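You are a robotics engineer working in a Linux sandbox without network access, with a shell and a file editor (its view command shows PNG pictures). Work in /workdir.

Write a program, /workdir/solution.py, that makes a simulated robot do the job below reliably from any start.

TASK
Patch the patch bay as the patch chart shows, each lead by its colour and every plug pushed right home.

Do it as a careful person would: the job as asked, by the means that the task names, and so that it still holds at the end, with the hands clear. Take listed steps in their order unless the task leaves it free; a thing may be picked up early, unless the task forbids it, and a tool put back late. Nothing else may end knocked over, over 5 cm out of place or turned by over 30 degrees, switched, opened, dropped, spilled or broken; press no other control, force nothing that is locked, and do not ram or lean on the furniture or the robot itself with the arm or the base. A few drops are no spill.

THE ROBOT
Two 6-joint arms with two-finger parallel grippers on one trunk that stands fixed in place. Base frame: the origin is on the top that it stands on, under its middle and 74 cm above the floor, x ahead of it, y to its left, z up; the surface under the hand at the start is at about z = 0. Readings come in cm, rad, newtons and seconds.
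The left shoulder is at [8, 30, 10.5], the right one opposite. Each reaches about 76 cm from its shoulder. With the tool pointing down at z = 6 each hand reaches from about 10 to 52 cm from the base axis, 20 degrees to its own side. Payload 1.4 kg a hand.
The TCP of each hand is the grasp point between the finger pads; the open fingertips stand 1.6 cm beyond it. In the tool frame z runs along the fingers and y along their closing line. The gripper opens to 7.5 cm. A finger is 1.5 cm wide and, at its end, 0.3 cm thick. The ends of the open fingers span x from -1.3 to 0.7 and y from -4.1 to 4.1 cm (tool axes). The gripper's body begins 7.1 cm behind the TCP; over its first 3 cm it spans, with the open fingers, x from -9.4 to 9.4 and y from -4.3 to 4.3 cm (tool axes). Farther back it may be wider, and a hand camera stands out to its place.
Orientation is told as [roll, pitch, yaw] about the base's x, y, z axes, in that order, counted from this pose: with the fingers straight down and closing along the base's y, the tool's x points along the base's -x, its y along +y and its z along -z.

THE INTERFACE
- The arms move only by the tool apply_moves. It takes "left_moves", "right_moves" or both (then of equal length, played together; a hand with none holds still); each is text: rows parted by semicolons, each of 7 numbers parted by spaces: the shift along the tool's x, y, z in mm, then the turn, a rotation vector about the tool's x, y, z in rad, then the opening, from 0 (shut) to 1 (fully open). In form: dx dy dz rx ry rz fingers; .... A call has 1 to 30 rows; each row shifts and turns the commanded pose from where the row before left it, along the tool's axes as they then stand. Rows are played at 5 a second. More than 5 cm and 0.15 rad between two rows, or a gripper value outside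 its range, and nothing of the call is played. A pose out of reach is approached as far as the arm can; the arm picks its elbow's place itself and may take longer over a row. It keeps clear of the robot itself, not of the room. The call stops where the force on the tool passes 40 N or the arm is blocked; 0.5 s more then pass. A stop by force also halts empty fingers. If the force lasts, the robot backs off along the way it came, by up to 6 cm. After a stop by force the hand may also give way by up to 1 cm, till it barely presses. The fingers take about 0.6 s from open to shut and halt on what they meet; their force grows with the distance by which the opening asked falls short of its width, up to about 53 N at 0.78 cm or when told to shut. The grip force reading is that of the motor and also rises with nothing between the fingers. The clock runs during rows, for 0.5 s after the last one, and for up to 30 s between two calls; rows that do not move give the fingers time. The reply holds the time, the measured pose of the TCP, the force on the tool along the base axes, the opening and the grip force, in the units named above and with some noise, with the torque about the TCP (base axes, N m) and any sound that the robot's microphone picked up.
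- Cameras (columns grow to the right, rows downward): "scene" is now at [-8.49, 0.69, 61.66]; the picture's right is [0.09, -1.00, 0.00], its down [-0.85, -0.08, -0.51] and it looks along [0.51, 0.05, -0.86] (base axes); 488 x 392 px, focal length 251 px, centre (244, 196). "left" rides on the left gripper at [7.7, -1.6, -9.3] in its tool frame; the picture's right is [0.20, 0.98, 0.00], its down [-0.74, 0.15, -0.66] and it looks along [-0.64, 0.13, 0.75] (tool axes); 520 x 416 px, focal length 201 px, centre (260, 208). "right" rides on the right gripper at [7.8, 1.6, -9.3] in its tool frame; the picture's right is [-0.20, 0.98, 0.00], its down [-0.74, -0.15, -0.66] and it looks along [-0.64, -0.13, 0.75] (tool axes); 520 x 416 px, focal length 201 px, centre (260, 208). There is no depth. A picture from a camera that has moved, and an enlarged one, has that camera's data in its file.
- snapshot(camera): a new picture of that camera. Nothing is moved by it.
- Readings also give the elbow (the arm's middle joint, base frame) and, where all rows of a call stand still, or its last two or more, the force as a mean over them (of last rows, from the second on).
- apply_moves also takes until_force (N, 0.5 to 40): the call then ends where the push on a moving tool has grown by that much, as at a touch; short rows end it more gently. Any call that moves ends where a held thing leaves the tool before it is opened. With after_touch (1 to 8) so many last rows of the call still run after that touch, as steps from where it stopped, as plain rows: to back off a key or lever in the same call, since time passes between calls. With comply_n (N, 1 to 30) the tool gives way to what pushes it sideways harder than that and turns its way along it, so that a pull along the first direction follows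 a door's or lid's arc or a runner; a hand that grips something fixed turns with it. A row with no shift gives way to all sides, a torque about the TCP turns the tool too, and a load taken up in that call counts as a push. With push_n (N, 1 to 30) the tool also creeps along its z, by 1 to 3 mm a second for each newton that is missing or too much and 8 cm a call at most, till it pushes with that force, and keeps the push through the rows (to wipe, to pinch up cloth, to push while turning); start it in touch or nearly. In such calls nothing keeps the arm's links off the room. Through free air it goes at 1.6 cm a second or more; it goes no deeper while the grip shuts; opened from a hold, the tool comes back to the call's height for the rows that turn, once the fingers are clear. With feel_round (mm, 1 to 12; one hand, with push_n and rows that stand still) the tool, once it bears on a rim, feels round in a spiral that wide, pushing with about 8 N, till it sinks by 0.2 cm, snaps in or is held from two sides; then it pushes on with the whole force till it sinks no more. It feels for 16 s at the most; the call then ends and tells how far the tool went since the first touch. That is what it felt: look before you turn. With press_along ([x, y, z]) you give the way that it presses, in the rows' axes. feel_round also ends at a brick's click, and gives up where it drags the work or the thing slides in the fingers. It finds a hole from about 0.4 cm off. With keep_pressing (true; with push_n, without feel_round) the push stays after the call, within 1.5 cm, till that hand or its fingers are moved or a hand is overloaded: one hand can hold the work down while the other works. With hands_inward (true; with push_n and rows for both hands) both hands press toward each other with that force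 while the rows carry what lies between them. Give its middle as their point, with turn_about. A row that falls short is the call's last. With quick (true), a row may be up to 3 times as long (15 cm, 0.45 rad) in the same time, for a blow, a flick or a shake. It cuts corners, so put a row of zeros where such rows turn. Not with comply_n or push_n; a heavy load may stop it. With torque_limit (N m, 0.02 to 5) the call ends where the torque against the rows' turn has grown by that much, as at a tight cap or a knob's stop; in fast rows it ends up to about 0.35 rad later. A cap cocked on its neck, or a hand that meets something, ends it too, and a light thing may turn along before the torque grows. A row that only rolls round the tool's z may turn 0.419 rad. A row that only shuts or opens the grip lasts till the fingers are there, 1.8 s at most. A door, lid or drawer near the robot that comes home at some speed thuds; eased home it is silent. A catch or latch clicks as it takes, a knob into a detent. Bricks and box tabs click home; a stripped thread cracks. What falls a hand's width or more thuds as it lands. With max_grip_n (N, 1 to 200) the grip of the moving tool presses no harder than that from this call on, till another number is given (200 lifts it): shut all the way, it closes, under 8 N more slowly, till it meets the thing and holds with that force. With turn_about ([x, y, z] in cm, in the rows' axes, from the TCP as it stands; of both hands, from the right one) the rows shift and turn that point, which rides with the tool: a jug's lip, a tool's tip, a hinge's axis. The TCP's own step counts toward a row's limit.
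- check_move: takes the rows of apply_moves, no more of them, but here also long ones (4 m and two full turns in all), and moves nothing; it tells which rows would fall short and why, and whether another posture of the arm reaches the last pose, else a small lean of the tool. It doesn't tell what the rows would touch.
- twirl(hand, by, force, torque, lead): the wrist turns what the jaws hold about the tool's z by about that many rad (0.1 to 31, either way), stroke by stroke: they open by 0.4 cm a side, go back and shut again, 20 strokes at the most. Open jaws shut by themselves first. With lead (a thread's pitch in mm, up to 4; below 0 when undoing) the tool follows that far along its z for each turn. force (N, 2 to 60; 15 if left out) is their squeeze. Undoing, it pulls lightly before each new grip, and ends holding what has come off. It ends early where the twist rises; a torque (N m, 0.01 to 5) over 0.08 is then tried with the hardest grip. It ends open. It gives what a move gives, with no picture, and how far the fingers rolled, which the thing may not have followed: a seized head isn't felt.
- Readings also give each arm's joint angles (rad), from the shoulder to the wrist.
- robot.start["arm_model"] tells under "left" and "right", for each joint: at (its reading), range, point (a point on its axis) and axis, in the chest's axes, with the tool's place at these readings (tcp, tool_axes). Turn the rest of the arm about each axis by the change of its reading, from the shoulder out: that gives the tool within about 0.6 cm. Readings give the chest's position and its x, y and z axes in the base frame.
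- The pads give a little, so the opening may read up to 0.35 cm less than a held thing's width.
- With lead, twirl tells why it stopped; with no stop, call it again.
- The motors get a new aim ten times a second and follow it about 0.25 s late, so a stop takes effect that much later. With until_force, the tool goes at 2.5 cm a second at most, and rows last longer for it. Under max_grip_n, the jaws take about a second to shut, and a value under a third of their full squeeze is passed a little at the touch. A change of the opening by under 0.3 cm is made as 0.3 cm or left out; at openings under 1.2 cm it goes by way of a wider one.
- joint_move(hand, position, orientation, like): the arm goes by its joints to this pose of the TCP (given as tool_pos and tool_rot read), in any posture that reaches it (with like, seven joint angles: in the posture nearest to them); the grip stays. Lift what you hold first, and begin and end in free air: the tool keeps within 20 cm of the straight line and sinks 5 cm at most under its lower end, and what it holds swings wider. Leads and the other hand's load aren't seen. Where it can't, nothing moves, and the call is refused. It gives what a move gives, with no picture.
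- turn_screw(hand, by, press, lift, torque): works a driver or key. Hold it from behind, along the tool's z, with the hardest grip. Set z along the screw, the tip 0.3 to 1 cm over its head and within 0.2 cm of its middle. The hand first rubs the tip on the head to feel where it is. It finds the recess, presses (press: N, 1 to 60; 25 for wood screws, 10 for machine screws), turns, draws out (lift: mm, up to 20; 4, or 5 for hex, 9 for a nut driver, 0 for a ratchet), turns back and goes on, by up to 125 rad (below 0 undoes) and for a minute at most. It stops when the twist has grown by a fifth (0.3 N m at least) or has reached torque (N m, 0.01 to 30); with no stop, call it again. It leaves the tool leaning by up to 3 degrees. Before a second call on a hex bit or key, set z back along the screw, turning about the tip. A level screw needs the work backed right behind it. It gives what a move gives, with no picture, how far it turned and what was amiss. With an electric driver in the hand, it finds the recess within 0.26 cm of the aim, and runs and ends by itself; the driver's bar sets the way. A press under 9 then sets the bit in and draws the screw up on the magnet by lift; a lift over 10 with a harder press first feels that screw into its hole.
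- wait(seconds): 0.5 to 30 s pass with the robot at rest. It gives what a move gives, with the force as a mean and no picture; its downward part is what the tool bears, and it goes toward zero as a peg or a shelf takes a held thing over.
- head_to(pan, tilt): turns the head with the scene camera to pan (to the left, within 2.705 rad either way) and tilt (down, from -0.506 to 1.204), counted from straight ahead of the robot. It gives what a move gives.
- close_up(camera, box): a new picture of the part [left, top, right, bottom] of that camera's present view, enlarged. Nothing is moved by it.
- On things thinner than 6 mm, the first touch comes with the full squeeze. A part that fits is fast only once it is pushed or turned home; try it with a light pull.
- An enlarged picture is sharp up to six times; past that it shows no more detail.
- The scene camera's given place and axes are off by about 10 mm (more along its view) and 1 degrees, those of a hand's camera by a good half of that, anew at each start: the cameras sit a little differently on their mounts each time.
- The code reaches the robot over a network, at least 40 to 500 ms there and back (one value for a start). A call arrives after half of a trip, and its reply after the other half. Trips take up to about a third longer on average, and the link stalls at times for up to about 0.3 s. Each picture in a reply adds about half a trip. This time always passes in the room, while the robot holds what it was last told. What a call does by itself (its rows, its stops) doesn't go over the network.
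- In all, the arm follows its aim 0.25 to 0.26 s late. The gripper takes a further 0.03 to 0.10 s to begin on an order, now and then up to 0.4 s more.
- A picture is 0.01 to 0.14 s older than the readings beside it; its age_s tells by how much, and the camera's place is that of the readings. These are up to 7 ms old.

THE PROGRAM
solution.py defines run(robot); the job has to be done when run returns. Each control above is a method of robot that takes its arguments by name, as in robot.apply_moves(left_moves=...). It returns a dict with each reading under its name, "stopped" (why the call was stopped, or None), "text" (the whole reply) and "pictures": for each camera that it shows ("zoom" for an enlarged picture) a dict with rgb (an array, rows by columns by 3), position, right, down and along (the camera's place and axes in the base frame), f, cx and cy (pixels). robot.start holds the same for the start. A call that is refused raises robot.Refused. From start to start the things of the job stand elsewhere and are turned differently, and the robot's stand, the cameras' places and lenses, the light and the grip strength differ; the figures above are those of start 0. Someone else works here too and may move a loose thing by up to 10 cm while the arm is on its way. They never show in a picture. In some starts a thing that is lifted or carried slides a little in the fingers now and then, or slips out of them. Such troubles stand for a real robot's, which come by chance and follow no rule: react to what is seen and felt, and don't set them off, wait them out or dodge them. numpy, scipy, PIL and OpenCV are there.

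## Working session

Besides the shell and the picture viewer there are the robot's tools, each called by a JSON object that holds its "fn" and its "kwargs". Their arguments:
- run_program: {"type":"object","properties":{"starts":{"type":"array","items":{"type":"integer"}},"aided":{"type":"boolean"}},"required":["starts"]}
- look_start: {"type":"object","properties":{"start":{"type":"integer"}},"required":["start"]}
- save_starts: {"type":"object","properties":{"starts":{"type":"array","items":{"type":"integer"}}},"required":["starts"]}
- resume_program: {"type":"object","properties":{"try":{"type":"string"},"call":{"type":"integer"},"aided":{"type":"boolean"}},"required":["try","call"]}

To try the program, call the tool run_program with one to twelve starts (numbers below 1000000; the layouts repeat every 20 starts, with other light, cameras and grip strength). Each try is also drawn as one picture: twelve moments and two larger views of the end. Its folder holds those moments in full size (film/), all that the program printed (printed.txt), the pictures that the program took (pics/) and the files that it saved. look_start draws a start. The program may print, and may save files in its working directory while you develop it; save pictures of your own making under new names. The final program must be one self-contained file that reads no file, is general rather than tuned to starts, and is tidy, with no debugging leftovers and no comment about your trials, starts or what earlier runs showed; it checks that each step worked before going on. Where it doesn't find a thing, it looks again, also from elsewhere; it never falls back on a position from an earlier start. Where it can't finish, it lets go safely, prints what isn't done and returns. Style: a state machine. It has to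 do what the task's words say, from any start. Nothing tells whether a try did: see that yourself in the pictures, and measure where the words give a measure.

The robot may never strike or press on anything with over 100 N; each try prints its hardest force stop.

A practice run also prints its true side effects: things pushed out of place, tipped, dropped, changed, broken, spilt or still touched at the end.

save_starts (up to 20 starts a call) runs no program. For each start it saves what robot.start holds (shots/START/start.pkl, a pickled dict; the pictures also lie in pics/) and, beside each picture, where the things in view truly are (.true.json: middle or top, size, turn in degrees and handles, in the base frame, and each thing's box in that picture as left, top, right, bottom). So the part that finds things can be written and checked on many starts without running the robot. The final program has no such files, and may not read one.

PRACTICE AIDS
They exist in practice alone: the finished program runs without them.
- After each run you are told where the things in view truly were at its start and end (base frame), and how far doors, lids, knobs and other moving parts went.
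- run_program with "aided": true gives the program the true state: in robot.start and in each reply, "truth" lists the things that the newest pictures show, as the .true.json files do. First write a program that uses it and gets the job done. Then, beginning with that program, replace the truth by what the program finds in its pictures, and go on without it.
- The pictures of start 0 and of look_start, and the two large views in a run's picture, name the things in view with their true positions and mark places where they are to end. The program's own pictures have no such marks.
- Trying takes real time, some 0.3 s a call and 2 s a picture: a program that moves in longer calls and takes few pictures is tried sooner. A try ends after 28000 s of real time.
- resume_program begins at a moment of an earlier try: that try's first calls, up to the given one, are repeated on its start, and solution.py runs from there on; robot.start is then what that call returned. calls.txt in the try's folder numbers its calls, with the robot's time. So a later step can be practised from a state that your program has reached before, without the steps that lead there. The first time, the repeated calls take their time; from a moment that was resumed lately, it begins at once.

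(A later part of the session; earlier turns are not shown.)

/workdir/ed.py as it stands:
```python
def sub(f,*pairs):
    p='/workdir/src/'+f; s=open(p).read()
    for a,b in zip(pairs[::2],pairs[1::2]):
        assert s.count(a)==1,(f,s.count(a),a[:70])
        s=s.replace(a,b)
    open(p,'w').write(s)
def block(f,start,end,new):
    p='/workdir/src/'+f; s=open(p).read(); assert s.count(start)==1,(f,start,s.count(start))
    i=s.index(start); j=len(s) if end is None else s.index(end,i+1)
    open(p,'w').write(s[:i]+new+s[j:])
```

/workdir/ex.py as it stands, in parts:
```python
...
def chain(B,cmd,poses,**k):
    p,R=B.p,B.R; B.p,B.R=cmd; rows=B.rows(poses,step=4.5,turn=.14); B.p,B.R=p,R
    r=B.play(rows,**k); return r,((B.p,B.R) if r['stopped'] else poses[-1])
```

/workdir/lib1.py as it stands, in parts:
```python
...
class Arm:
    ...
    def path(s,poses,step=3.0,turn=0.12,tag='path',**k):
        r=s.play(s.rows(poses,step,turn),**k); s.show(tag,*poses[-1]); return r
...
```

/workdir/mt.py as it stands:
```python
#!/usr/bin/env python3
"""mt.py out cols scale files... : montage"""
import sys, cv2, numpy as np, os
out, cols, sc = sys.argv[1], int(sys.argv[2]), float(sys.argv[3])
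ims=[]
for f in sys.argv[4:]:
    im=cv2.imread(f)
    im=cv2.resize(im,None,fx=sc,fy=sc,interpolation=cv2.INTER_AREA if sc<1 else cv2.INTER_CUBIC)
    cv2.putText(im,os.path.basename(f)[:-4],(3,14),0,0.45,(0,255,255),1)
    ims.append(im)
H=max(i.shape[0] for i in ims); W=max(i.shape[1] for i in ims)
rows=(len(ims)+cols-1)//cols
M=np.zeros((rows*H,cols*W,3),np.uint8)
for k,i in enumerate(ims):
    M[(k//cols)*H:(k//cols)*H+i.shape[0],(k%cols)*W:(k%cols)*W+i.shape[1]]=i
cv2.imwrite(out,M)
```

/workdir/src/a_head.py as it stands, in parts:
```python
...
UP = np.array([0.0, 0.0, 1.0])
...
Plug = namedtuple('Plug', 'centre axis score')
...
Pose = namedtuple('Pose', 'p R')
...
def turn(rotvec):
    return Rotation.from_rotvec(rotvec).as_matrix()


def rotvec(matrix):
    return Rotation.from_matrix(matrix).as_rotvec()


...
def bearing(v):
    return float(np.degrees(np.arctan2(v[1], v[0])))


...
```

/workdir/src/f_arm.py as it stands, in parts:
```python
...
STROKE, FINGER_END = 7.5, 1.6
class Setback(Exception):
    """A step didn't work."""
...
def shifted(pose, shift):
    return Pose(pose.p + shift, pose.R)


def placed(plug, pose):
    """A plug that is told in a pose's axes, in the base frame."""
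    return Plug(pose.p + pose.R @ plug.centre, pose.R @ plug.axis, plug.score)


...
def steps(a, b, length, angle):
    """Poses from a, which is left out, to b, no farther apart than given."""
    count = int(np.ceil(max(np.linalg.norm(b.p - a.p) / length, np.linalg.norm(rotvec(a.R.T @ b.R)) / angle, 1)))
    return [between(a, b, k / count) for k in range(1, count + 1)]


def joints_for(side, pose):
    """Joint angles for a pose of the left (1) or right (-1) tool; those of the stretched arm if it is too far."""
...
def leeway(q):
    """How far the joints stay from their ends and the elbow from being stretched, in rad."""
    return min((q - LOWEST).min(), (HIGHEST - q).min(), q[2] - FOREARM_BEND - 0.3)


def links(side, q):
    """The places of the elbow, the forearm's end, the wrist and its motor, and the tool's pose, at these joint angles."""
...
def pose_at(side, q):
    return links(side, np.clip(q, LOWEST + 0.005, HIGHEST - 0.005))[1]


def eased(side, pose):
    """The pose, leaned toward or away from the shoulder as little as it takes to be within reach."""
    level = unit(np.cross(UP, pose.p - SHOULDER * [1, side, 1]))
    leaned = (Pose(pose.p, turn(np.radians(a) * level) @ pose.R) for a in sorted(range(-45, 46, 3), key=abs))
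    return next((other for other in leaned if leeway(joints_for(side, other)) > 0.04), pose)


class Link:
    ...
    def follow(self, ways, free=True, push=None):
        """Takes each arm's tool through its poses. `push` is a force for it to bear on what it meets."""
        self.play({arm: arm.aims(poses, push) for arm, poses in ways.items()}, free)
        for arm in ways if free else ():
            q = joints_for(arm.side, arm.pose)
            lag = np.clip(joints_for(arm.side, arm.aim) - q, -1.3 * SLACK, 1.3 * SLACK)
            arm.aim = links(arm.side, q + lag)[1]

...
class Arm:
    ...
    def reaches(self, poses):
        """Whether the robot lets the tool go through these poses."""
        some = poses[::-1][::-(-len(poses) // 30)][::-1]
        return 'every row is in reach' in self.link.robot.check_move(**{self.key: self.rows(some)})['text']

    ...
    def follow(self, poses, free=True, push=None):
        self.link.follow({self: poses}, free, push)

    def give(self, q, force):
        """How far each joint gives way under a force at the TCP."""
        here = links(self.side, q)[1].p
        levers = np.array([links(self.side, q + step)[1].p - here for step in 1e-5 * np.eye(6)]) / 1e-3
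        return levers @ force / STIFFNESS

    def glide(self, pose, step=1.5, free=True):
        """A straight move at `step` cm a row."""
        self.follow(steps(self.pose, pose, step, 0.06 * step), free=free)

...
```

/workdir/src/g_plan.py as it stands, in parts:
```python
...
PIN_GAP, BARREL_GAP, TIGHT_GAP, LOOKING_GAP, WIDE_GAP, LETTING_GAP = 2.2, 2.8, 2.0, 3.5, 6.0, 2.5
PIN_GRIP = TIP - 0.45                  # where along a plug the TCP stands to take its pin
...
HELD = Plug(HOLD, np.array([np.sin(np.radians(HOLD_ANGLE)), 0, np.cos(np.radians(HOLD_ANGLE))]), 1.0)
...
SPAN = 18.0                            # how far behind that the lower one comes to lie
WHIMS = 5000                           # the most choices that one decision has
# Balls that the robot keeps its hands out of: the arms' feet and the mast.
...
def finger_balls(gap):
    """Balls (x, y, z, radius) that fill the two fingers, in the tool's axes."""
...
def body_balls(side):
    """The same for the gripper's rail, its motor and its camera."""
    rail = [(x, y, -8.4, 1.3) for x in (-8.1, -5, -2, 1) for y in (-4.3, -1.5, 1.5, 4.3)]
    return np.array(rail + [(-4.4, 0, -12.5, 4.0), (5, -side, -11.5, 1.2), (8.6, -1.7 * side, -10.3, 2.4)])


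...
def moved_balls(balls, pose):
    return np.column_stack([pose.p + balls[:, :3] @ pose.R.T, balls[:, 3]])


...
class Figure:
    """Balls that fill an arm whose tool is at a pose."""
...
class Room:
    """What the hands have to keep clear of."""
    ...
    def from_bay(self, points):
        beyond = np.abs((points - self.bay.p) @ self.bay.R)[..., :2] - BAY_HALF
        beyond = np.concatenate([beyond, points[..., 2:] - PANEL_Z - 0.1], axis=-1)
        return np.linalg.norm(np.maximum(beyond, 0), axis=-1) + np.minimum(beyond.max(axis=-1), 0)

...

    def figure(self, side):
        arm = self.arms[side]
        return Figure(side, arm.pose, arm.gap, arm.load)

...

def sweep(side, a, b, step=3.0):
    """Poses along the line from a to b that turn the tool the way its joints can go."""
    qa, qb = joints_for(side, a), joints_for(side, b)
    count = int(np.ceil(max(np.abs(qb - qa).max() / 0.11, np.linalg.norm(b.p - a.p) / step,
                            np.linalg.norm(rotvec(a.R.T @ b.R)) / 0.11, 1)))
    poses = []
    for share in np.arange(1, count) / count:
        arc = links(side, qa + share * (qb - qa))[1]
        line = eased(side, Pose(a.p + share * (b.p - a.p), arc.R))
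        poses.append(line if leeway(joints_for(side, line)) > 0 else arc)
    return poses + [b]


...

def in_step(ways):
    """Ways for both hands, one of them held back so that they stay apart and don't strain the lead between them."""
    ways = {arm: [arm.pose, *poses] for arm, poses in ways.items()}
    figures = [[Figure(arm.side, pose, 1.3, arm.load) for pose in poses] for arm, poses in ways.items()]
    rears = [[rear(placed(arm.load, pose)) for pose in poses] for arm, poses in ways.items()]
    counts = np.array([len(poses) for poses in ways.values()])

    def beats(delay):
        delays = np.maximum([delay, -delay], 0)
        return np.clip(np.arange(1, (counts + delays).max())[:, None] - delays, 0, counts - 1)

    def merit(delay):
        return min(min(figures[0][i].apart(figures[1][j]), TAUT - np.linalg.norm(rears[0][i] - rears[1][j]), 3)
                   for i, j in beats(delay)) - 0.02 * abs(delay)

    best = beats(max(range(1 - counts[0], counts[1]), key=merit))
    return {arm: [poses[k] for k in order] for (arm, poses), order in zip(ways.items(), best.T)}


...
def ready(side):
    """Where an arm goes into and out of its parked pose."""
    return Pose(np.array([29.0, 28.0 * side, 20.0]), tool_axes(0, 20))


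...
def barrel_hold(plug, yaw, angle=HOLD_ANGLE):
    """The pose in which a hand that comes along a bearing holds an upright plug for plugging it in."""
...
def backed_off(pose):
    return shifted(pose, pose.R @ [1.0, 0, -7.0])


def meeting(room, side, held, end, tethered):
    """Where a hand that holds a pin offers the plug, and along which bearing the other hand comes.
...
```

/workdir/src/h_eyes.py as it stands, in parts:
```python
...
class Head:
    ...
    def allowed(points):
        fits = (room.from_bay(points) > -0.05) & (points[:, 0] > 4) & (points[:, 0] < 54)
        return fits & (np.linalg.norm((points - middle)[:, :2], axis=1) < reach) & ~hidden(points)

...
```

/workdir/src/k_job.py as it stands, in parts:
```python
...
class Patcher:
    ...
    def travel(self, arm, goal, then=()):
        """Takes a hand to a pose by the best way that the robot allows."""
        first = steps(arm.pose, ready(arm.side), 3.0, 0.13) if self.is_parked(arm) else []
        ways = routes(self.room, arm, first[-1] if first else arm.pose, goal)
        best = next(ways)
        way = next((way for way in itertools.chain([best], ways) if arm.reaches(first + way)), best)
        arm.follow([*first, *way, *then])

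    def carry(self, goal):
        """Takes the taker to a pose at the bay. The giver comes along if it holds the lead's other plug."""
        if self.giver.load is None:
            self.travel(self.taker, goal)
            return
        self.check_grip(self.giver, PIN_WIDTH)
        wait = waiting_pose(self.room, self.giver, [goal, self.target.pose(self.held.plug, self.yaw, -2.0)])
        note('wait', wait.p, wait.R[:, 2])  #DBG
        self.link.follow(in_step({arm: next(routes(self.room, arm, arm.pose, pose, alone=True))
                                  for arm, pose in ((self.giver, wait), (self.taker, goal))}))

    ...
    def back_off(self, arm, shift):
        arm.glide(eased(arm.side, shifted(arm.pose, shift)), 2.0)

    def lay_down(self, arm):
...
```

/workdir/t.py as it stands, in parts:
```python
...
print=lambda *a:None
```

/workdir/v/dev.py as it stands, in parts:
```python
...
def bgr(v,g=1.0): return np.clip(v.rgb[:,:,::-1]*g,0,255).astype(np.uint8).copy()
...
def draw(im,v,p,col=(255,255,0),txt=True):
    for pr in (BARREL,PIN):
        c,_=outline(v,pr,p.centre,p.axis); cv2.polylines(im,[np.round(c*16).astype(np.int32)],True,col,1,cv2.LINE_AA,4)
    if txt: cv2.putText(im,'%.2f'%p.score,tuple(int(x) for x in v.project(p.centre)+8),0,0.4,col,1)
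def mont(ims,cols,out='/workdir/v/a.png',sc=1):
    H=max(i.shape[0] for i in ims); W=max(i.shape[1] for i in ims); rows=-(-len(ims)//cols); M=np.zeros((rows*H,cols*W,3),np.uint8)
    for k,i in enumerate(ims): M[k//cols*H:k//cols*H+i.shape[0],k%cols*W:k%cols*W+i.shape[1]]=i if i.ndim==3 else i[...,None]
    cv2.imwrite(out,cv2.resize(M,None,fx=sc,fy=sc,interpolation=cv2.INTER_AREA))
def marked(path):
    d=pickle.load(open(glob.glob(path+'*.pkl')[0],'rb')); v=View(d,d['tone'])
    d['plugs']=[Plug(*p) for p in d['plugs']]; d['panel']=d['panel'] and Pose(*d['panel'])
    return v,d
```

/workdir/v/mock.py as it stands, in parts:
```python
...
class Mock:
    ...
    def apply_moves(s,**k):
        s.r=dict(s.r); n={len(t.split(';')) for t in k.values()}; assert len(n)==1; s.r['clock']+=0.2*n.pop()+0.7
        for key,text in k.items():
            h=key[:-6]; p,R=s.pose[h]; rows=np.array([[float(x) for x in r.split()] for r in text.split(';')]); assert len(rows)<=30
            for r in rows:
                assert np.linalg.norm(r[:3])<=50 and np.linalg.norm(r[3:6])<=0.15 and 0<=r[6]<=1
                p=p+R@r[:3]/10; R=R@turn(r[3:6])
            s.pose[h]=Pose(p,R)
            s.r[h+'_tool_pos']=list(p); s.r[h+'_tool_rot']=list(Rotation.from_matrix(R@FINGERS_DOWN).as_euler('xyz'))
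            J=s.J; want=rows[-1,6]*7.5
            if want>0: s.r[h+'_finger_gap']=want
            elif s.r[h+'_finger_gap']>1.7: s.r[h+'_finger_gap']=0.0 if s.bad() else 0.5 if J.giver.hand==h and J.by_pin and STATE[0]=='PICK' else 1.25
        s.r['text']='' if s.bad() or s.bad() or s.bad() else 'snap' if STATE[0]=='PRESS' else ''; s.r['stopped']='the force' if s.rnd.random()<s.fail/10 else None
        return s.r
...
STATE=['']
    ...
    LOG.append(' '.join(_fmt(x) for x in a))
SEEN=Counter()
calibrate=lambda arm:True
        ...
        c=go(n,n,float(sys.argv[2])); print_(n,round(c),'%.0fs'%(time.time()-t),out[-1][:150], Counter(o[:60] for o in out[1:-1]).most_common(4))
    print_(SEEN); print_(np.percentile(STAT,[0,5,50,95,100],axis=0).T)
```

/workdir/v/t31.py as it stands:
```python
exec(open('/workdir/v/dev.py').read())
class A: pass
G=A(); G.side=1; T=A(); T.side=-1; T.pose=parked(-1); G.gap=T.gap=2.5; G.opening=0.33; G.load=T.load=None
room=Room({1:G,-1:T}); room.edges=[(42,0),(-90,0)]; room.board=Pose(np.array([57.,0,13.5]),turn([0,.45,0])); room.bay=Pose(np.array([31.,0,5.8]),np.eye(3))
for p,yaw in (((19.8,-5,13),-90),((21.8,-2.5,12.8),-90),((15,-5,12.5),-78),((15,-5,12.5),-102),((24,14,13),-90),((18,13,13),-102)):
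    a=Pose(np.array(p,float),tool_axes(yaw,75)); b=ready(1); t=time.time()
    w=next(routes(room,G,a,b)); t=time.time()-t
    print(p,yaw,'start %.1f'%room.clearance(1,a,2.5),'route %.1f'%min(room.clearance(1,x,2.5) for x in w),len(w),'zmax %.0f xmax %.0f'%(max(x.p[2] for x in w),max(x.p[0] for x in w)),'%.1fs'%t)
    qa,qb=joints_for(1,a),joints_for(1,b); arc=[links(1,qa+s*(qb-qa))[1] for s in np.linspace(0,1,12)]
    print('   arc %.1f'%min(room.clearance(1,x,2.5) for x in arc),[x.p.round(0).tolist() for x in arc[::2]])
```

```bash
cd /workdir && grep -l "came out" runs/*/log.txt; grep -c "leant" runs/*/log.txt | grep -v ":0"; python v/t31.py; grep -h "leant" runs/0[23]*/log.txt | cut -c1-200
```

```text
runs/031_start1/log.txt:13
runs/037_start53/log.txt:4
runs/037_start56/log.txt:3
runs/038_start64/log.txt:7
runs/038_start75/log.txt:6
(19.8, -5, 13) -90 start 1.7 route -3.2 25 zmax 25 xmax 29 0.1s
   arc 1.7 [[20.0, -5.0, 13.0], [26.0, -1.0, 13.0], [31.0, 4.0, 14.0], [34.0, 11.0, 15.0], [34.0, 18.0, 16.0], [31.0, 25.0, 19.0]]
(21.8, -2.5, 12.8) -90 start 1.5 route -2.2 25 zmax 25 xmax 29 0.1s
   arc 1.2 [[22.0, -2.0, 13.0], [28.0, 1.0, 13.0], [32.0, 6.0, 14.0], [34.0, 12.0, 15.0], [33.0, 19.0, 16.0], [31.0, 25.0, 19.0]]
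(15, -5, 12.5) -78 start -2.2 route -6.8 24 zmax 25 xmax 29 0.1s
   arc -2.2 [[15.0, -5.0, 13.0], [23.0, -2.0, 12.0], [28.0, 3.0, 13.0], [32.0, 10.0, 14.0], [33.0, 18.0, 16.0], [31.0, 25.0, 19.0]]
(15, -5, 12.5) -102 start 1.1 route -4.3 27 zmax 25 xmax 29 0.1s
   arc 1.1 [[15.0, -5.0, 13.0], [23.0, -2.0, 13.0], [28.0, 3.0, 13.0], [32.0, 10.0, 14.0], [33.0, 17.0, 16.0], [31.0, 25.0, 19.0]]
(24, 14, 13) -90 start 3.0 route 4.4 17 zmax 20 xmax 29 0.0s
   arc 3.0 [[24.0, 14.0, 13.0], [25.0, 16.0, 13.0], [26.0, 19.0, 13.0], [27.0, 21.0, 14.0], [28.0, 24.0, 16.0], [29.0, 27.0, 19.0]]
(18, 13, 13) -102 start 3.0 route 4.4 18 zmax 20 xmax 29 0.0s
   arc 3.0 [[18.0, 13.0, 13.0], [19.0, 16.0, 12.0], [21.0, 18.0, 13.0], [23.0, 21.0, 14.0], [25.0, 24.0, 16.0], [28.0, 27.0, 19.0]]
  mv 413.3 l [24.88 18.46 29.27] lag [ -1.52 -17.12 -13.49] F [-1  0  0] gap 3.52 the left forearm leant on something, up to 10 N stops so far: 1 stopped in row 8 (left hand): the arm was blocked; the
  mv 417.2 l [21.67 20.63 31.22] lag [-0.9   0.42  0.91] F [ 5 -3  1] gap 2.52 the left forearm leant on something, up to 15 N stops so far: 1
  mv 419.4 l [25.3  30.41 32.48] lag [ 0.57 -0.22 -0.46] F [ 0 -3  2] gap 2.52 the left forearm leant on something, up to 12 N stops so far: 1
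  mv 593.1 l [24.31 18.27 24.55] lag [ 1.5  11.72  7.99] F [0 0 0] gap 2.50 the left forearm leant on something, up to 22 N stops so far: 2 stopped in row 15 (left hand): the arm was blocked (forearm 
  mv 624.2 l [25.16 19.53 29.66] lag [ -1.91 -18.13 -13.74] F [1 2 2] gap 3.50 the left forearm leant on something, up to 13 N stops so far: 3 stopped in row 7 (left hand): the arm was blocked; the co
  mv 626.4 l [25.18 19.52 29.64] lag [-0.02  0.01  0.02] F [0 1 0] gap 2.50 the left forearm leant on something, up to 4 N stops so far: 3
  mv 628.0 l [22.44 21.37 30.83] lag [-1.52  0.53  1.56] F [14  4  4] gap 2.50 the left forearm leant on something, up to 29 N stops so far: 3
  mv 630.2 l [24.99 30.1  32.94] lag [ 0.88 -0.14 -0.92] F [ 0 -2  3] gap 2.50 the left forearm leant on something, up to 26 N stops so far: 3
  mv 676.0 l [24.34 24.4  29.73] lag [ -0.74 -27.53 -21.31] F [1 1 0] gap 3.50 the left forearm leant on something, up to 18 N stops so far: 4 stopped in row 6 (left hand): the arm was blocked (forear
  mv 679.8 l [22.72 26.41 30.29] lag [-3.06 -0.57  1.99] F [2 2 2] gap 2.50 the left forearm leant on something, up to 42 N hardest press of base, trunk or arm so far: 40 N stops so far: 5 stopped in 
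  mv 710.6 l [24.9  17.54 29.27] lag [ -1.57 -16.21 -13.68] F [-1 -2  3] gap 3.50 the left forearm leant on something, up to 28 N hardest press of base, trunk or arm so far: 40 N stops so far: 6 stopp
  mv 714.9 l [21.51 20.06 31.71] lag [-0.55  0.25  0.43] F [ 3 -2  0] gap 2.50 the left forearm leant on something, up to 12 N hardest press of base, trunk or arm so far: 40 N stops so far: 6
  mv 717.2 l [25.65 30.06 32.02] lag [ 0.22  0.13 -0.  ] F [0 0 2] gap 2.50 the left forearm leant on something, up to 9 N hardest press of base, trunk or arm so far: 40 N stops so far: 6
  mv 99.3 l [20.16  4.76 35.82] lag [-0.57 -0.17  0.51] F [ 0  1 -1] gap 1.25 the left forearm leant on something, up to 36 N hardest press of base, trunk or arm so far: 35 N stops so far: 1 stopped i
  mv 139.0 l [21.41  5.3  35.79] lag [-2.18 -0.83  0.55] F [3 0 2] gap 1.25 the left forearm leant on something, up to 45 N hardest press of base, trunk or arm so far: 44 N stops so far: 2 stopped in 
  mv 148.8 r [ 25.74 -30.02  32.41] lag [ 0.13  0.03 -0.39] F [0 3 3] gap 2.50 the left forearm leant on something, up to 4 N hardest press of base, trunk or arm so far: 44 N stops so far: 2
  mv 179.1 l [21.55  5.35 36.59] lag [-2.16 -0.78  0.12] F [ 0 -1  0] gap 1.25 the left forearm leant on something, up to 44 N hardest press of base, trunk or arm so far: 44 N stops so far: 3 stopped 
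  mv 102.3 l [19.96  4.43 34.89] lag [-0.14 -0.25  1.2 ] F [-1  0 -4] gap 1.26 the left forearm leant on something, up to 22 N stops so far: 1 stopped in row 5 (left hand): the arm was blocked (forear
  mv 134.3 l [19.94  4.1  34.53] lag [-0.12  0.08  1.56] F [-1 -1  0] gap 1.26 the left forearm leant on something, up to 19 N stops so far: 2 stopped in row 5 (left hand): the arm was blocked (forear
  mv 166.4 l [19.92  4.1  34.39] lag [-0.1   0.08  1.7 ] F [-1  0 -4] gap 1.26 the left forearm leant on something, up to 23 N stops so far: 3 stopped in row 5 (left hand): the arm was blocked (forear
  mv 405.4 l [26.9  29.36 28.49] lag [-0.15  0.07  0.1 ] F [1 1 2] gap 2.51 the left forearm leant on something, up to 34 N hardest press of base, trunk or arm so far: 32 N
  mv 506.2 l [23.2   4.66 22.32] lag [ 3.55 24.77  6.27] F [ 1 -2  1] gap 2.51 the left forearm leant on something, up to 32 N hardest press of base, trunk or arm so far: 32 N stops so far: 1 stopped 
  mv 509.9 l [22.19  7.66 21.92] lag [-0.92  1.12  3.57] F [ 12 -16   1] gap 2.51 the left forearm leant on something, up to 33 N hardest press of base, trunk or arm so far: 32 N stops so far: 1
  mv 511.2 l [22.45  8.31 22.  ] lag [ 3.42 21.68 10.02] F [ 1 -3  2] gap 2.51 the left forearm leant on something, up to 40 N hardest press of base, trunk or arm so far: 37 N stops so far: 2 stopped 
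  mv 909.4 l [23.86  5.85 11.77] lag [ 2.01 24.14 20.25] F [ 4 -4  2] gap 2.51 the left forearm leant on something, up to 40 N hardest press of base, trunk or arm so far: 37 N stops so far: 4 stopped 
  mv 912.9 l [22.65  7.88 10.52] lag [-0.33  2.08  4.28] F [5 0 3] gap 2.51 the left forearm leant on something, up to 42 N hardest press of base, trunk or arm so far: 41 N stops so far: 5 stopped in 
  mv 914.4 l [25.8   3.6  12.43] lag [ 0.08 -0.05  0.16] F [-3  4 -3] gap 2.51 the left forearm leant on something, up to 5 N hardest press of base, trunk or arm so far: 41 N stops so far: 5
  mv 395.0 l [18.93  2.31 22.49] lag [ 8.7  26.82  2.68] F [ 2 -1  4] gap 2.51 the left forearm leant on something, up to 35 N stops so far: 1 stopped in row 13 (left hand): the arm was blocked; the c
  mv 398.6 l [18.37  4.54 21.45] lag [-0.25  2.39  3.87] F [ 0 -2  0] gap 2.51 the left forearm leant on something, up to 26 N stops so far: 2 stopped in row 4 (left hand): the arm was blocked; the co
  mv 498.5 l [27.33 28.94 26.79] lag [-0.15  0.21  0.08] F [ 0  0 -1] gap 2.51 the left forearm leant on something, up to 19 N stops so far: 2
  mv 578.1 l [16.74 -1.56 24.75] lag [10.89 30.69  0.42] F [ 0 -1  2] gap 2.51 the left forearm leant on something, up to 19 N stops so far: 3 stopped in row 10 (left hand): the arm was blocked (forea
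  mv 581.7 l [17.23  0.94 23.45] lag [-0.4   2.54  3.27] F [2 0 1] gap 2.51 the left forearm leant on something, up to 37 N stops so far: 4 stopped in row 4 (left hand): the arm was blocked; the comma
  mv 699.6 l [26.26 29.7  30.25] lag [0.05 0.01 0.05] F [ 0 -4  3] gap 2.51 the left forearm leant on something, up to 26 N stops so far: 4
```

```bash
cd /workdir && grep -h "^edges" runs/038*/log.txt runs/037*/log.txt | cut -c1-100; grep -n -B4 -A2 -E "mv (498.5|699.6)" runs/038_start75/log.txt | cut -c1-200;  grep -n -B4 -A2 -E "mv (405.4)" runs/038_start64/log.txt | cut -c1-200
```

```text
edges ((43.43 -0.02) (-90.00 0.00)) board [57.8   0.81 13.5 ] [ 0.9  -0.03 -0.43]
edges ((47.07 0.02) (-90.00 0.00)) board [56.6   6.81 13.5 ] [ 0.9   0.05 -0.43]
edges ((48.18 -0.02) (-61.00 -0.00)) board [57.24  1.   13.5 ] [ 0.9  -0.   -0.43]
edges ((43.00 -0.00) (-90.00 0.00)) board [58.54 -0.15 13.5 ] [ 0.9   0.07 -0.43]
edges ((48.25 -0.00) (-90.00 0.00)) board [57.62  7.39 13.5 ] [ 0.9   0.05 -0.43]
edges ((46.75 -0.00) (-37.39 -0.04)) board [57.58  0.66 13.5 ] [ 0.9  -0.05 -0.43]
edges ((47.43 -0.02) (-90.00 0.00)) board [ 57.76 -11.66  13.5 ] [ 0.9  -0.03 -0.43]
edges ((42.00 -0.00) (-90.00 0.00)) board [59.95 -0.54 13.5 ] [ 0.9  -0.03 -0.43]
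383-offer [0.23 0.04 0.79] [ 0.42 -0.02  0.91]
384-  mv 488.3 r [ 19.25 -13.5   16.46] lag [0.26 0.17 0.58] F [-1  1 -1] gap 1.27 stops so far: 2
385-  mv 489.6 l [ 19.55 -11.71  11.17] lag [ 0.08 -0.18 -0.04] F [0 2 0] gap 2.51 stops so far: 2
386-  mv 491.4 l [19.55 -4.86 12.51] lag [-0.07  0.49 -0.44] F [ 1 -4  0] gap 2.51 stops so far: 2
387:  mv 498.5 l [27.33 28.94 26.79] lag [-0.15  0.21  0.08] F [ 0  0 -1] gap 2.51 the left forearm leant on something, up to 19 N stops so far: 2
388-  mv 500.1 l [26.07 29.91 32.06] lag [-0.2   0.08 -0.04] F [0 2 3] gap 2.51 stops so far: 2
389-follow 0.94 [-0.   -0.04  0.05] 
--
589-offer [ 0.29 -0.04  0.88] [0.5  0.   0.87]
590-  mv 689.2 r [ 19.14 -13.87  16.9 ] lag [0.13 0.19 0.32] F [1 0 0] gap 1.27 stops so far: 4
591-  mv 690.8 l [ 20.06 -11.98  11.77] lag [-0.12  0.1  -0.55] F [0 0 1] gap 2.51 stops so far: 4
592-  mv 692.5 l [19.96 -5.05 13.07] lag [-0.06  0.42 -0.48] F [ 1 -3 -1] gap 2.51 stops so far: 4
593:  mv 699.6 l [26.26 29.7  30.25] lag [0.05 0.01 0.05] F [ 0 -4  3] gap 2.51 the left forearm leant on something, up to 26 N stops so far: 4
594-  mv 700.9 l [25.82 29.91 31.91] lag [0.05 0.08 0.11] F [1 0 0] gap 2.51 stops so far: 4
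595-follow 0.85 [ 0.08  0.03 -0.05] 
390-offer [-0.12  0.02  0.89] [0.44 0.01 0.9 ]
391-  mv 395.1 r [ 17.8  -13.37  18.62] lag [0.15 0.01 0.33] F [-1 -1 -1] gap 1.25
392-  mv 396.5 l [ 19.95 -11.93  11.76] lag [-0.05  0.18 -0.79] F [0 0 2] gap 2.51
393-  mv 398.2 l [19.99 -5.15 13.29] lag [-0.19  0.57 -0.68] F [ 1 -4  1] gap 2.51
394:  mv 405.4 l [26.9  29.36 28.49] lag [-0.15  0.07  0.1 ] F [1 1 2] gap 2.51 the left forearm leant on something, up to 34 N hardest press of base, trunk or arm so far: 32 N
395-  mv 406.8 l [25.74 29.89 32.11] lag [ 0.13  0.1  -0.09] F [ 0 -3  2] gap 2.51 hardest press of base, trunk or arm so far: 32 N
396-follow 1.00 [ 0.12 -0.05  0.09] MOVED
```

```bash
cd /workdir && cat > /tmp/e1.py <<'EOF'
import sys; sys.path.insert(0,'/workdir')
from ed import *
block('g_plan.py','def sweep(','def in_step(','''def arc(side, a, b, step=3.0):
    """Poses from a, which is left out, to b, along which all joints turn evenly."""
    qa, qb = joints_for(side, a), joints_for(side, b)
    count = int(np.ceil(max(np.abs(qb - qa).max() / 0.11, np.linalg.norm(b.p - a.p) / step,
                            np.linalg.norm(rotvec(a.R.T @ b.R)) / 0.11, 1)))
    return [links(side, qa + k / count * (qb - qa))[1] for k in range(1, count)] + [b]


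def sweep(side, a, b, step=3.0):
    """Poses along the line from a to b that turn the tool the way its joints can go."""
    curved = arc(side, a, b, step)
    straight = [eased(side, Pose(a.p + k / len(curved) * (b.p - a.p), pose.R)) for k, pose in enumerate(curved[:-1], 1)]
    return [pose if leeway(joints_for(side, pose)) > 0 else other for pose, other in zip(straight, curved)] + [b]


def ways_between(side, start, goal):
    """Ways that go up, across and down, from the lowest up; then ones that swing wide, in ever larger detours."""
    for crossing, level in itertools.product((sweep, arc), (0, 7, 9, 11, 13, 15.5, 18, 21, 25)):
        if not 0 < level < min(start.p[2], goal.p[2]):
            up, down = (eased(side, shifted(pose, UP * (level - pose.p[2]))) if level > pose.p[2] else pose
                        for pose in (start, goal))
            yield sweep(side, start, up) * (up is not start), crossing(side, up, down), sweep(side, down, goal) * (down is not goal)
    middle, random = (joints_for(side, start) + joints_for(side, goal)) / 2, np.random.default_rng(0)
    for spread in np.linspace(0.1, 0.6, 80):
        via = pose_at(side, middle + spread * random.normal(size=6))
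        if leeway(joints_for(side, via)) > 0.04:
            yield [], arc(side, start, via) + arc(side, via, goal), []


def routes(room, arm, start, goal, alone=False):
    """Ways to a pose: the clear ones, then the nearly clear ones."""
    def clearance(pose):
        return room.clearance(arm.side, pose, max(arm.gap, arm.opening * STROKE), arm.load, 1.0, alone)

    wanted, tight = min(1.5, clearance(start) - 0.2, clearance(goal) - 0.2), []
    for up, across, down in ways_between(arm.side, start, goal):
        poses = up + across + down
        least = min(clearance(pose) for pose in poses)
        if least >= wanted and clearance(across[len(across) // 2]) >= min(1.5, wanted + 1):
            yield poses
        elif least > min(wanted - 0.8, 0.3):
            tight.append((0.02 * len(poses) - least, poses))
    yield from (poses for _, poses in sorted(tight, key=lambda way: way[0]))


def route(room, arm, start, goal, alone=False, allowed=lambda way: True):
    """The first of those ways that is allowed."""
    ways = []
    for way in itertools.islice(routes(room, arm, start, goal, alone), 12):
        if allowed(way):
            return way
        ways.append(way)
    if not ways:
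        raise Setback(f'there is no clear way for the {arm.hand} arm')
    return ways[0]


''')
sub('k_job.py','''        ways = routes(self.room, arm, first[-1] if first else arm.pose, goal)
        best = next(ways)
        way = next((way for way in itertools.chain([best], ways) if arm.reaches(first + way)), best)
''','''        way = route(self.room, arm, first[-1] if first else arm.pose, goal, allowed=lambda way: arm.reaches(first + way))
''','''in_step({arm: next(routes(self.room, arm, arm.pose, pose, alone=True))''','''in_step({arm: route(self.room, arm, arm.pose, pose, alone=True)''',
'''        arm.glide(eased(arm.side, shifted(arm.pose, shift)), 2.0)
''','''        """A short straight move, as far as it doesn't take the arm's links into anything."""
        def space(pose):
            return self.room.space(Figure(arm.side, pose, arm.gap).body)

        least, way = min(space(arm.pose) - 0.2, 0.5), steps(arm.pose, eased(arm.side, shifted(arm.pose, shift)), 2.0, 0.12)
        arm.follow(list(itertools.takewhile(lambda pose: space(pose) > least, way)) or [arm.pose])
''')
EOF
python /tmp/e1.py; sed -i 's/w=next(routes(room,G,a,b))/w=route(room,G,a,b)/; s/class A: pass/class A: hand="x"/' v/t31.py; python v/t31.py
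```

```text
(19.8, -5, 13) -90 start 1.7 route 1.8 17 zmax 20 xmax 34 0.1s
   arc 1.7 [[20.0, -5.0, 13.0], [26.0, -1.0, 13.0], [31.0, 4.0, 14.0], [34.0, 11.0, 15.0], [34.0, 18.0, 16.0], [31.0, 25.0, 19.0]]Traceback (most recent call last):
  File "/workdir/v/t31.py", line 7, in <module>
    w=route(room,G,a,b); t=time.time()-t
  File "/workdir/src/g_plan.py", line 199, in route
    for way in itertools.islice(routes(room, arm, start, goal, alone), 12):
               ~~~~~~~~~~~~~~~~^^^^^^^^^^^^^^^^^^^^^^^^^^^^^^^^^^^^^^^^^^^
  File "/workdir/src/g_plan.py", line 186, in routes
    for up, across, down in ways_between(arm.side, start, goal):
                            ~~~~~~~~~~~~^^^^^^^^^^^^^^^^^^^^^^^
  File "/workdir/src/g_plan.py", line 172, in ways_between
    yield sweep(side, start, up) * (up is not start), crossing(side, up, down), sweep(side, down, goal) * (down is not goal)
          ~~~~~^^^^^^^^^^^^^^^^^
  File "/workdir/src/g_plan.py", line 161, in sweep
    curved = arc(side, a, b, step)
TypeError: 'list' object is not callable
```

```bash
cd /workdir && sed -i 's/ arc=\[links/ ar=[links/; s/for x in arc),\[x.p.round(0).tolist() for x in arc\[::2\]\]/for x in ar),[x.p.round(0).tolist() for x in ar[::2]]/' v/t31.py && python v/t31.py | grep route
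python - <<'EOF'
s=open('/workdir/v/mock.py').read()
s=s.replace("""                p=p+R@r[:3]/10; R=R@turn(r[3:6])
""","""                p=p+R@r[:3]/10; R=R@turn(r[3:6])
                if h=='left':
                    b=Figure(1,Pose(p,R),2.0).body; w=(42-b[:,1]-b[:,3]).min()
                    if w<0.8: WALL[STATE[0],round(w)]+=1
""").replace("SEEN=Counter()","SEEN=Counter(); WALL=Counter(); table_edge=lambda v,s:(42,0) if s>0 else (-90,0)").replace("print_(SEEN);","print_(SEEN); print_('wall',WALL);")
open('/workdir/v/mock.py','w').write(s)
EOF
time python v/mock.py "[1,4,13,15]" 0.1
```

```text
(19.8, -5, 13) -90 start 1.7 route 1.8 17 zmax 20 xmax 34 0.1s
(21.8, -2.5, 12.8) -90 start 1.5 route 1.3 18 zmax 20 xmax 34 0.1s
(15, -5, 12.5) -78 start -2.2 route -1.9 17 zmax 20 xmax 33 0.1s
(15, -5, 12.5) -102 start 1.1 route 1.2 18 zmax 20 xmax 33 0.1s
(24, 14, 13) -90 start 3.0 route 4.4 17 zmax 20 xmax 29 0.0s
(18, 13, 13) -102 start 3.0 route 4.4 18 zmax 20 xmax 29 0.0s
1 1908 43s Not done: red in back jack 1, red in front jack 3, green in back jack 5, green in front jack 2 [('SEARCH: no red plug is in view and within reach', 12), ('The blue plug has come out of its jack.', 4), ('The red plug has come out of its jack.', 3), ('RECOVER: a move was cut short: the force', 2)]
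4 770 20s All leads are patched. [("PICK: the yellow plug isn't under the hand", 1), ("TAKE: the right hand doesn't get round the blue plug", 1), ("PICK: the blue plug isn't under the hand", 1), ('OFFER: a move was cut short: the force', 1)]
13 739 21s All leads are patched. [("PICK: the green plug isn't under the hand", 2), ('DRAW: a move was cut short: the force', 1), ("PICK: the yellow plug isn't under the hand", 1)]
15 699 23s All leads are patched. [('TAKE: a move was cut short: the force', 1), ('OFFER: a move was cut short: the force', 1)]
Counter({'APPROACH': 80, 'PICK': 79, 'SURVEY': 76, 'OFFER': 47, 'PRESS': 46, 'TAKE': 45, 'AIM': 45, 'ENTER': 45, 'RELEASE': 45, 'SHIFT': 27, 'RECOVER': 27, 'DRAW': 23, 'SEARCH': 13, 'SET_UP': 4, 'FREE': 3, 'REGRIP': 2, 'REVISIT': 1, 'PULL': 1})
wall Counter({('TAKE', 1): 5})
[[-0.17  1.94  8.06 11.17 11.34]
 [16.87 17.81 18.94 25.   28.85]]
real	1m46.095s
user	1m45.859s
sys	0m0.281s
```

```bash
cd /workdir && cat > /tmp/e2.py <<'EOF'
import sys; sys.path.insert(0,'/workdir')
from ed import *
block('g_plan.py','def routes(','def route(','''def routes(room, arm, start, goal, alone=False):
    """Ways to a pose: the clear ones, then the nearly clear ones. An empty hand also shuns the patched leads."""
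    def clearance(pose):
        return room.clearance(arm.side, pose, max(arm.gap, arm.opening * STROKE), arm.load, 1.0, alone)

    def brushing(poses):
        return max(room.in_arches(arm.side, pose) for pose in poses) if arm.load is None else 0

    wanted, allowed, tight = min(1.5, clearance(start) - 0.2, clearance(goal) - 0.2), brushing([start, goal]) + 1, []
    for up, across, down in ways_between(arm.side, start, goal):
        poses = up + across + down
        least, excess = min(clearance(pose) for pose in poses), max(brushing(poses) - allowed, 0)
        if least >= wanted and clearance(across[len(across) // 2]) >= min(1.5, wanted + 1) and not excess:
            yield poses
        elif least > min(wanted - 0.8, 0.3):
            tight.append((0.02 * len(poses) + 0.2 * excess - min(least, 1.5), poses))
    yield from (poses for _, poses in sorted(tight, key=lambda way: way[0]))


''')
sub('g_plan.py','''    def figure(self, side):''','''    def in_arches(self, side, pose):
        """How deep a hand is in the space over the bay that the patched leads arch through."""
        balls = moved_balls(np.vstack([finger_balls(LETTING_GAP), body_balls(side)]), pose)
        return max((balls[:, 3] - self.from_bay(balls[:, :3] - ARCH * UP)).max(), 0) if self.seated else 0

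    def figure(self, side):''','''WHIMS = 5000 ''','''ARCH = 10.0                            # how high over the panel a patched lead stands
WHIMS = 5000 ''')
EOF
python /tmp/e2.py; cat > v/t31.py <<'EOF'
exec(open('/workdir/v/dev.py').read())
class A: hand='x'
for side in (1,-1):
  G=A(); G.side=side; T=A(); T.side=-side; G.gap=T.gap=2.5; G.opening=0.33; G.load=None; T.load=HELD
  for bx in (29,36):
    room=Room({side:G,-side:T}); room.edges=[(42,0),(-90,0)]; room.board=Pose(np.array([57.,0,13.5]),turn([0,.45,0])); room.bay=Pose(np.array([bx,0,5.8]),np.eye(3)); room.seated={(0,1):'red'}
    held=Plug(np.array([-PIN_GRIP,0,0.9]),np.array([1.,0,0]),1)
    for end,teth in (((15,9),0),((20,3),0),((35,25),0),((bx,-10),1),((bx,10),1),((bx,0),1)):
        m=meeting(room,side,held,np.array([end[0],end[1]*side,0]),teth); T.pose=barrel_hold(placed(held,m.give),m.yaw)
        a=backed_off(m.give); b=ready(side); t=time.time()
        w=route(room,G,a,b); t=time.time()-t
        print(side,bx,end,m.give.p,round(bearing(a.R[:,2])),'start %.1f'%room.clearance(side,a,2.5),'route %.1f'%min(room.clearance(side,x,2.5) for x in w),len(w),'arch %.1f %.1f'%(room.in_arches(side,a),max(room.in_arches(side,x) for x in w)),'zmax %.0f xmax %.0f'%(max(x.p[2] for x in w),max(x.p[0] for x in w)),'%.1fs'%t)
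EOF
python v/t31.py
```

```text
1 29 (15, 9) [ 16.  -15.   13.5] -102 start 2.1 route 2.7 20 arch 1.6 2.3 zmax 20 xmax 33 0.2s
1 29 (20, 3) [ 16.  -15.   13.5] -102 start 2.1 route 2.7 20 arch 1.6 2.3 zmax 20 xmax 33 0.2s
1 29 (35, 25) [24.  9. 12.] -90 start 2.8 route 4.4 17 arch 0.0 0.0 zmax 20 xmax 29 0.0s
1 29 (29, -10) [ 16.  -15.   13.5] -102 start 2.1 route 2.7 20 arch 1.6 2.3 zmax 20 xmax 33 0.2s
1 29 (29, 10) [24.  9. 12.] -90 start 2.8 route 4.4 17 arch 0.0 0.0 zmax 20 xmax 29 0.0s
1 29 (29, 0) [ 20. -15.  15.] -90 start 2.7 route 1.8 23 arch 0.1 0.3 zmax 41 xmax 35 0.6s
1 36 (15, 9) [ 20. -12.  12.] -90 start 1.9 route 2.0 18 arch 0.0 0.8 zmax 20 xmax 35 0.3s
1 36 (20, 3) [ 20. -12.  12.] -90 start 1.9 route 2.0 18 arch 0.0 0.8 zmax 20 xmax 35 0.3s
1 36 (35, 25) [ 20. -12.  12.] -90 start 1.9 route 2.0 18 arch 0.0 0.8 zmax 20 xmax 35 0.3s
1 36 (36, -10) [ 20. -12.  12.] -90 start 1.9 route 2.0 18 arch 0.0 0.8 zmax 20 xmax 35 0.3s
1 36 (36, 10) [26. -3. 12.] -90 start 2.4 route 1.9 19 arch 2.3 1.9 zmax 20 xmax 33 0.2s
1 36 (36, 0) [24. -9. 12.] -90 start 2.7 route 2.2 22 arch 0.3 1.2 zmax 35 xmax 39 0.5s
-1 29 (15, 9) [22.   9.  13.5] 78 start 3.8 route 4.9 15 arch 1.6 1.8 zmax 20 xmax 29 0.0s
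-1 29 (20, 3) [22.  12.  13.5] 78 start 3.8 route 4.8 16 arch 1.6 1.7 zmax 20 xmax 29 0.0s
-1 29 (35, 25) [20. -9. 12.] 90 start 2.8 route 3.8 18 arch 0.0 0.0 zmax 20 xmax 29 0.0s
-1 29 (29, -10) [22.  12.  13.5] 78 start 3.8 route 4.8 16 arch 1.6 1.7 zmax 20 xmax 29 0.0s
-1 29 (29, 10) [20. -3. 12.] 78 start 2.2 route 2.5 17 arch 0.0 0.0 zmax 20 xmax 29 0.1s
-1 29 (29, 0) [22.   9.  13.5] 78 start 3.8 route 4.9 15 arch 1.6 1.8 zmax 20 xmax 29 0.0s
-1 36 (15, 9) [22. 15. 12.] 90 start 2.8 route 3.9 17 arch 0.0 0.0 zmax 20 xmax 29 0.0s
-1 36 (20, 3) [22. 15. 12.] 90 start 2.8 route 3.9 17 arch 0.0 0.0 zmax 20 xmax 29 0.0s
-1 36 (35, 25) [20. -9. 12.] 90 start 2.8 route 3.8 18 arch 0.0 0.0 zmax 20 xmax 29 0.0s
-1 36 (36, -10) [22. 15. 12.] 90 start 2.8 route 3.9 17 arch 0.0 0.0 zmax 20 xmax 29 0.0s
-1 36 (36, 10) [26.  3. 12.] 90 start 2.8 route 3.9 17 arch 2.3 1.0 zmax 20 xmax 29 0.0s
-1 36 (36, 0) [24. 12. 12.] 90 start 2.8 route 3.9 17 arch 0.3 0.0 zmax 20 xmax 29 0.0s
```

```bash
cd /workdir && grep -n -E "^(held|offer |follow|=====|SETBACK|search|jack)|pic" runs/038_start64/log.txt | awk '/AIM green/,0' | cut -c1-170 | head -90; grep -E "^offer " runs/038_start64/log.txt | tail -3
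```

```text
1126:===== AIM green (1 3) 1070.80
1130:follow 0.86 [ 0.01 -0.02  0.01] 
1131:  pic 224 held
1132:held [ 0.62 -0.09  0.05] [24.56  2.63] tip [2.53 0.12 4.23] 0.31
1133:search 3 8.00 7.10 [-0.77  1.19  0.81] [ 2.04 -1.17  4.81]
1134:  pic 225 panel
1138:follow 0.84 [-0.03 -0.03  0.12] 
1139:  pic 226 held
1140:held [ 0.71 -0.2  -0.05] [22.58  8.36] tip [2.46 0.47 4.15] 0.30
1141:===== ENTER green (0 4) 1077.10
1142:follow 0.87 [-0.11 -0.07  0.23] 
1143:  pic 227 jack
1144:jack True 6.00 0.32 tip [-0.8   0.06  2.12] root [-0.66 -0.16  5.11] skew [-2.89  0.77 -0.01]
1146:follow 0.75 [-0.06 -0.06  0.12] 
1147:  pic 228 jack
1148:jack True 6.50 0.14 tip [ 0.1  -0.12  0.62] root [ 0.11 -0.15  3.62] skew [-2.58  0.99 -0.01]
1150:follow 0.79 [-0.17 -0.09  0.22] 
1151:  pic 229 jack
1152:jack True 9.00 0.07 tip [ 0.27  0.03 -0.3 ] root [0.24 0.01 2.7 ] skew [-2.31  1.02 -0.  ]
1154:follow 0.86 [ 0.01 -0.05 -0.01] 
1155:  pic 230 held
1156:held [ 0.73 -0.2  -0.14] [22.83  8.73] tip [2.49 0.5  4.05] 0.33
1157:follow 0.80 [-0.11 -0.08  0.23] 
1158:  pic 231 jack
1159:jack True 4.50 0.15 tip [ 0.2  -0.02  2.2 ] root [ 0.19 -0.01  5.2 ] skew [-2.57  1.02 -0.  ]
1161:follow 0.70 [-0.16 -0.1   0.28] 
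1162:  pic 232 jack
1163:jack True 7.30 0.04 tip [0.26 0.01 0.77] root [ 0.24 -0.    3.77] skew [-2.47  1.19 -0.  ]
1165:follow 0.74 [-0.18 -0.11  0.31] 
1166:  pic 233 jack
1167:jack True 8.50 0.18 tip [-0.05 -0.36  0.79] root [-0.04 -0.33  3.79] skew [-2.41  1.12 -0.  ]
1169:follow 0.74 [-0.08 -0.08  0.13] 
1170:  pic 234 jack
1171:jack True 7.60 0.05 tip [0.12 0.05 0.75] root [0.09 0.05 3.75] skew [-2.44  0.99 -0.  ]
1173:follow 0.82 [-0.15 -0.11  0.26] 
1174:  pic 235 jack
1175:jack True 8.40 0.11 tip [ 0.04  0.06 -0.25] root [0.02 0.05 2.75] skew [-2.41  1.03 -0.  ]
1177:follow 0.80 [-0.08 -0.08  0.14] 
1178:  pic 236 held
1179:held [ 0.73 -0.22 -0.2 ] [24.63  8.8 ] tip [2.62 0.49 3.93] 0.33
1180:follow 0.79 [-0.17 -0.07  0.28] 
1181:  pic 237 jack
1182:jack True 6.60 0.14 tip [-0.05 -0.07  2.05] root [-0.03  0.    5.05] skew [-2.46  1.06 -0.  ]
1184:follow 0.73 [-0.06 -0.05  0.11] 
1185:  pic 238 jack
1186:jack True 7.80 0.09 tip [0.01 0.05 1.  ] root [-0.    0.04  4.  ] skew [-2.42  1.13 -0.  ]
1188:follow 0.81 [-0.2  -0.1   0.31] 
1189:  pic 239 jack
1190:jack True 8.20 0.11 tip [ 0.3   0.2  -0.26] root [0.24 0.15 2.74] skew [-2.02  1.13  0.  ]
1192:follow 0.78 [-0.07 -0.06  0.17] 
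1193:  pic 240 held
1194:held [ 0.73 -0.22 -0.27] [25.82  9.01] tip [2.71 0.51 3.82] 0.31
1195:follow 0.72 [ 0.05 -0.02 -0.1 ] 
1196:  pic 241 jack
1197:jack True 4.00 0.21 tip [0.3  0.16 2.24] root [0.28 0.13 5.24] skew [-1.72  0.88  0.  ]
1199:follow 0.71 [-0.04 -0.05  0.12] 
1200:  pic 242 jack
1201:jack True 8.50 0.15 tip [ 0.28 -0.11  0.85] root [ 0.26 -0.09  3.85] skew [-2.08  1.15  0.  ]
1203:follow 0.77 [-0.03 -0.04  0.08] 
1204:  pic 243 jack
1205:jack True 8.00 0.09 tip [0.23 0.01 0.71] root [0.2  0.01 3.71] skew [-2.2   1.21  0.  ]
1207:follow 0.64 [-0.12 -0.07  0.22] 
1208:  pic 244 jack
1209:jack True 7.30 0.10 tip [ 0.15 -0.    1.17] root [0.15 0.   4.17] skew [-2.39  1.45  0.01]
1211:follow 0.66 [-0.13 -0.06  0.23] 
1212:  pic 245 jack
1213:jack True 7.40 0.06 tip [0.28 0.1  0.91] root [0.24 0.08 3.91] skew [-2.27  1.41  0.01]
1216:follow 0.67 [-0.15 -0.08  0.26] 
1217:  pic 246 jack
1218:jack True 8.40 0.12 tip [ 0.07 -0.03 -0.21] root [ 0.04 -0.06  2.79] skew [-2.01  1.16  0.  ]
1220:follow 0.82 [-0.08 -0.07  0.19] 
1221:  pic 247 held
1222:held [ 0.74 -0.2  -0.28] [26.    8.89] tip [2.73 0.52 3.8 ] 0.28
1223:follow 0.72 [-0.14 -0.09  0.27] 
1224:  pic 248 jack
1225:jack True 6.30 0.10 tip [ 0.15 -0.02  2.44] root [ 0.13 -0.01  5.44] skew [-2.31  1.27  0.  ]
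1227:follow 0.81 [-0.14 -0.1   0.29] 
1228:  pic 249 jack
1229:jack True 7.40 0.06 tip [ 0.11 -0.02  0.82] root [ 0.11 -0.03  3.82] skew [-2.22  1.12  0.  ]
1231:follow 0.73 [-0.2  -0.11  0.31] 
1232:  pic 250 jack
1233:jack True 7.40 0.13 tip [ 0.16  0.02 -0.32] root [ 0.12 -0.01  2.68] skew [-1.96  1.12  0.  ]
1235:follow 0.66 [ 0.03 -0.06  0.02] 
1236:  pic 251 held
1237:held [ 0.73 -0.25 -0.2 ] [26.42  9.52] tip [2.74 0.51 3.86] 0.32
1238:follow 0.67 [-0.21 -0.06  0.23] 
1239:  pic 252 jack
1240:jack True 5.60 0.08 tip [ 0.09 -0.11  1.97] root [ 0.09 -0.12  4.97] skew [-2.24  1.23  0.  ]
1242:follow 0.59 [-0.1  -0.03  0.18] 
1243:  pic 253 jack
offer [-1.43  0.57  1.58] [ 0.44 -0.01  0.9 ]
offer [-0.64  0.47  0.86] [0.47 0.03 0.88]
offer [0.18 0.25 0.33] [0.47 0.01 0.88]
```

```bash
cd /workdir && rm -f v/a.png; ls runs/038_start64 | grep -E "m2(0[6-9]|1[0-9]|2[0-9]).*jpg"; cd runs/038_start64; python ../../mt.py ../../v/a.png 4 0.8 m21[0-9]_offer.jpg m21[0-9]_held.jpg m22[0-9]_held.jpg
```

```text
m206_hover.jpg
m207_lying.jpg
m208_lying.jpg
m209_lying.jpg
m210_lying.jpg
m211_offer.jpg
m212_offer.jpg
m213_offer.jpg
m214_offer.jpg
m215_offer.jpg
m216_offer.jpg
m217_offer.jpg
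m218_held.jpg
m219_hang.jpg
m220_survey.jpg
m221_survey.jpg
m222_hover.jpg
m223_lying.jpg
m224_held.jpg
m225_panel.jpg
m226_held.jpg
m227_jack.jpg
m228_jack.jpg
m229_jack.jpg
```

```bash
cd /workdir && cat > v/t32.py <<'EOF'
exec(open('/workdir/v/dev.py').read())
ims=[]
for n in (218,224,226,230):
    v,d=marked('runs/038_start64/m%d'%n); im=bgr(v,1.5); ims.append(im.copy()); draw(im,v,d['plugs'][0]); ims.append(im)
mont(ims,4,sc=0.9)
EOF
rm -f v/a.png; python v/t32.py; grep -E "^held" runs/038_start64/log.txt | head -40 | tail -12
```

```text
held [ 0.73 -0.2  -0.14] [22.83  8.73] tip [2.49 0.5  4.05] 0.33
held [ 0.73 -0.22 -0.2 ] [24.63  8.8 ] tip [2.62 0.49 3.93] 0.33
held [ 0.73 -0.22 -0.27] [25.82  9.01] tip [2.71 0.51 3.82] 0.31
held [ 0.74 -0.2  -0.28] [26.    8.89] tip [2.73 0.52 3.8 ] 0.28
held [ 0.73 -0.25 -0.2 ] [26.42  9.52] tip [2.74 0.51 3.86] 0.32
held [ 0.81 -0.23 -0.36] [25.95  9.4 ] tip [2.8  0.53 3.72] 0.30
held [ 0.63 -0.27 -0.21] [28.5   9.92] tip [2.79 0.53 3.77] 0.27
held [ 0.65 -0.24 -0.25] [28.4   9.64] tip [2.81 0.53 3.74] 0.25
held [ 0.59 -0.17 -0.08] [30.35  5.72] tip [2.91 0.29 3.87] 0.59
held [ 0.52 -0.28 -0.07] [33.83 10.13] tip [3.04 0.54 3.69] 0.52
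held [ 0.6  -0.23 -0.16] [33.68  9.23] tip [3.11 0.51 3.61] 0.36
held [ 0.56 -0.26 -0.13] [32.76  9.98] tip [3.01 0.54 3.68] 0.29
```

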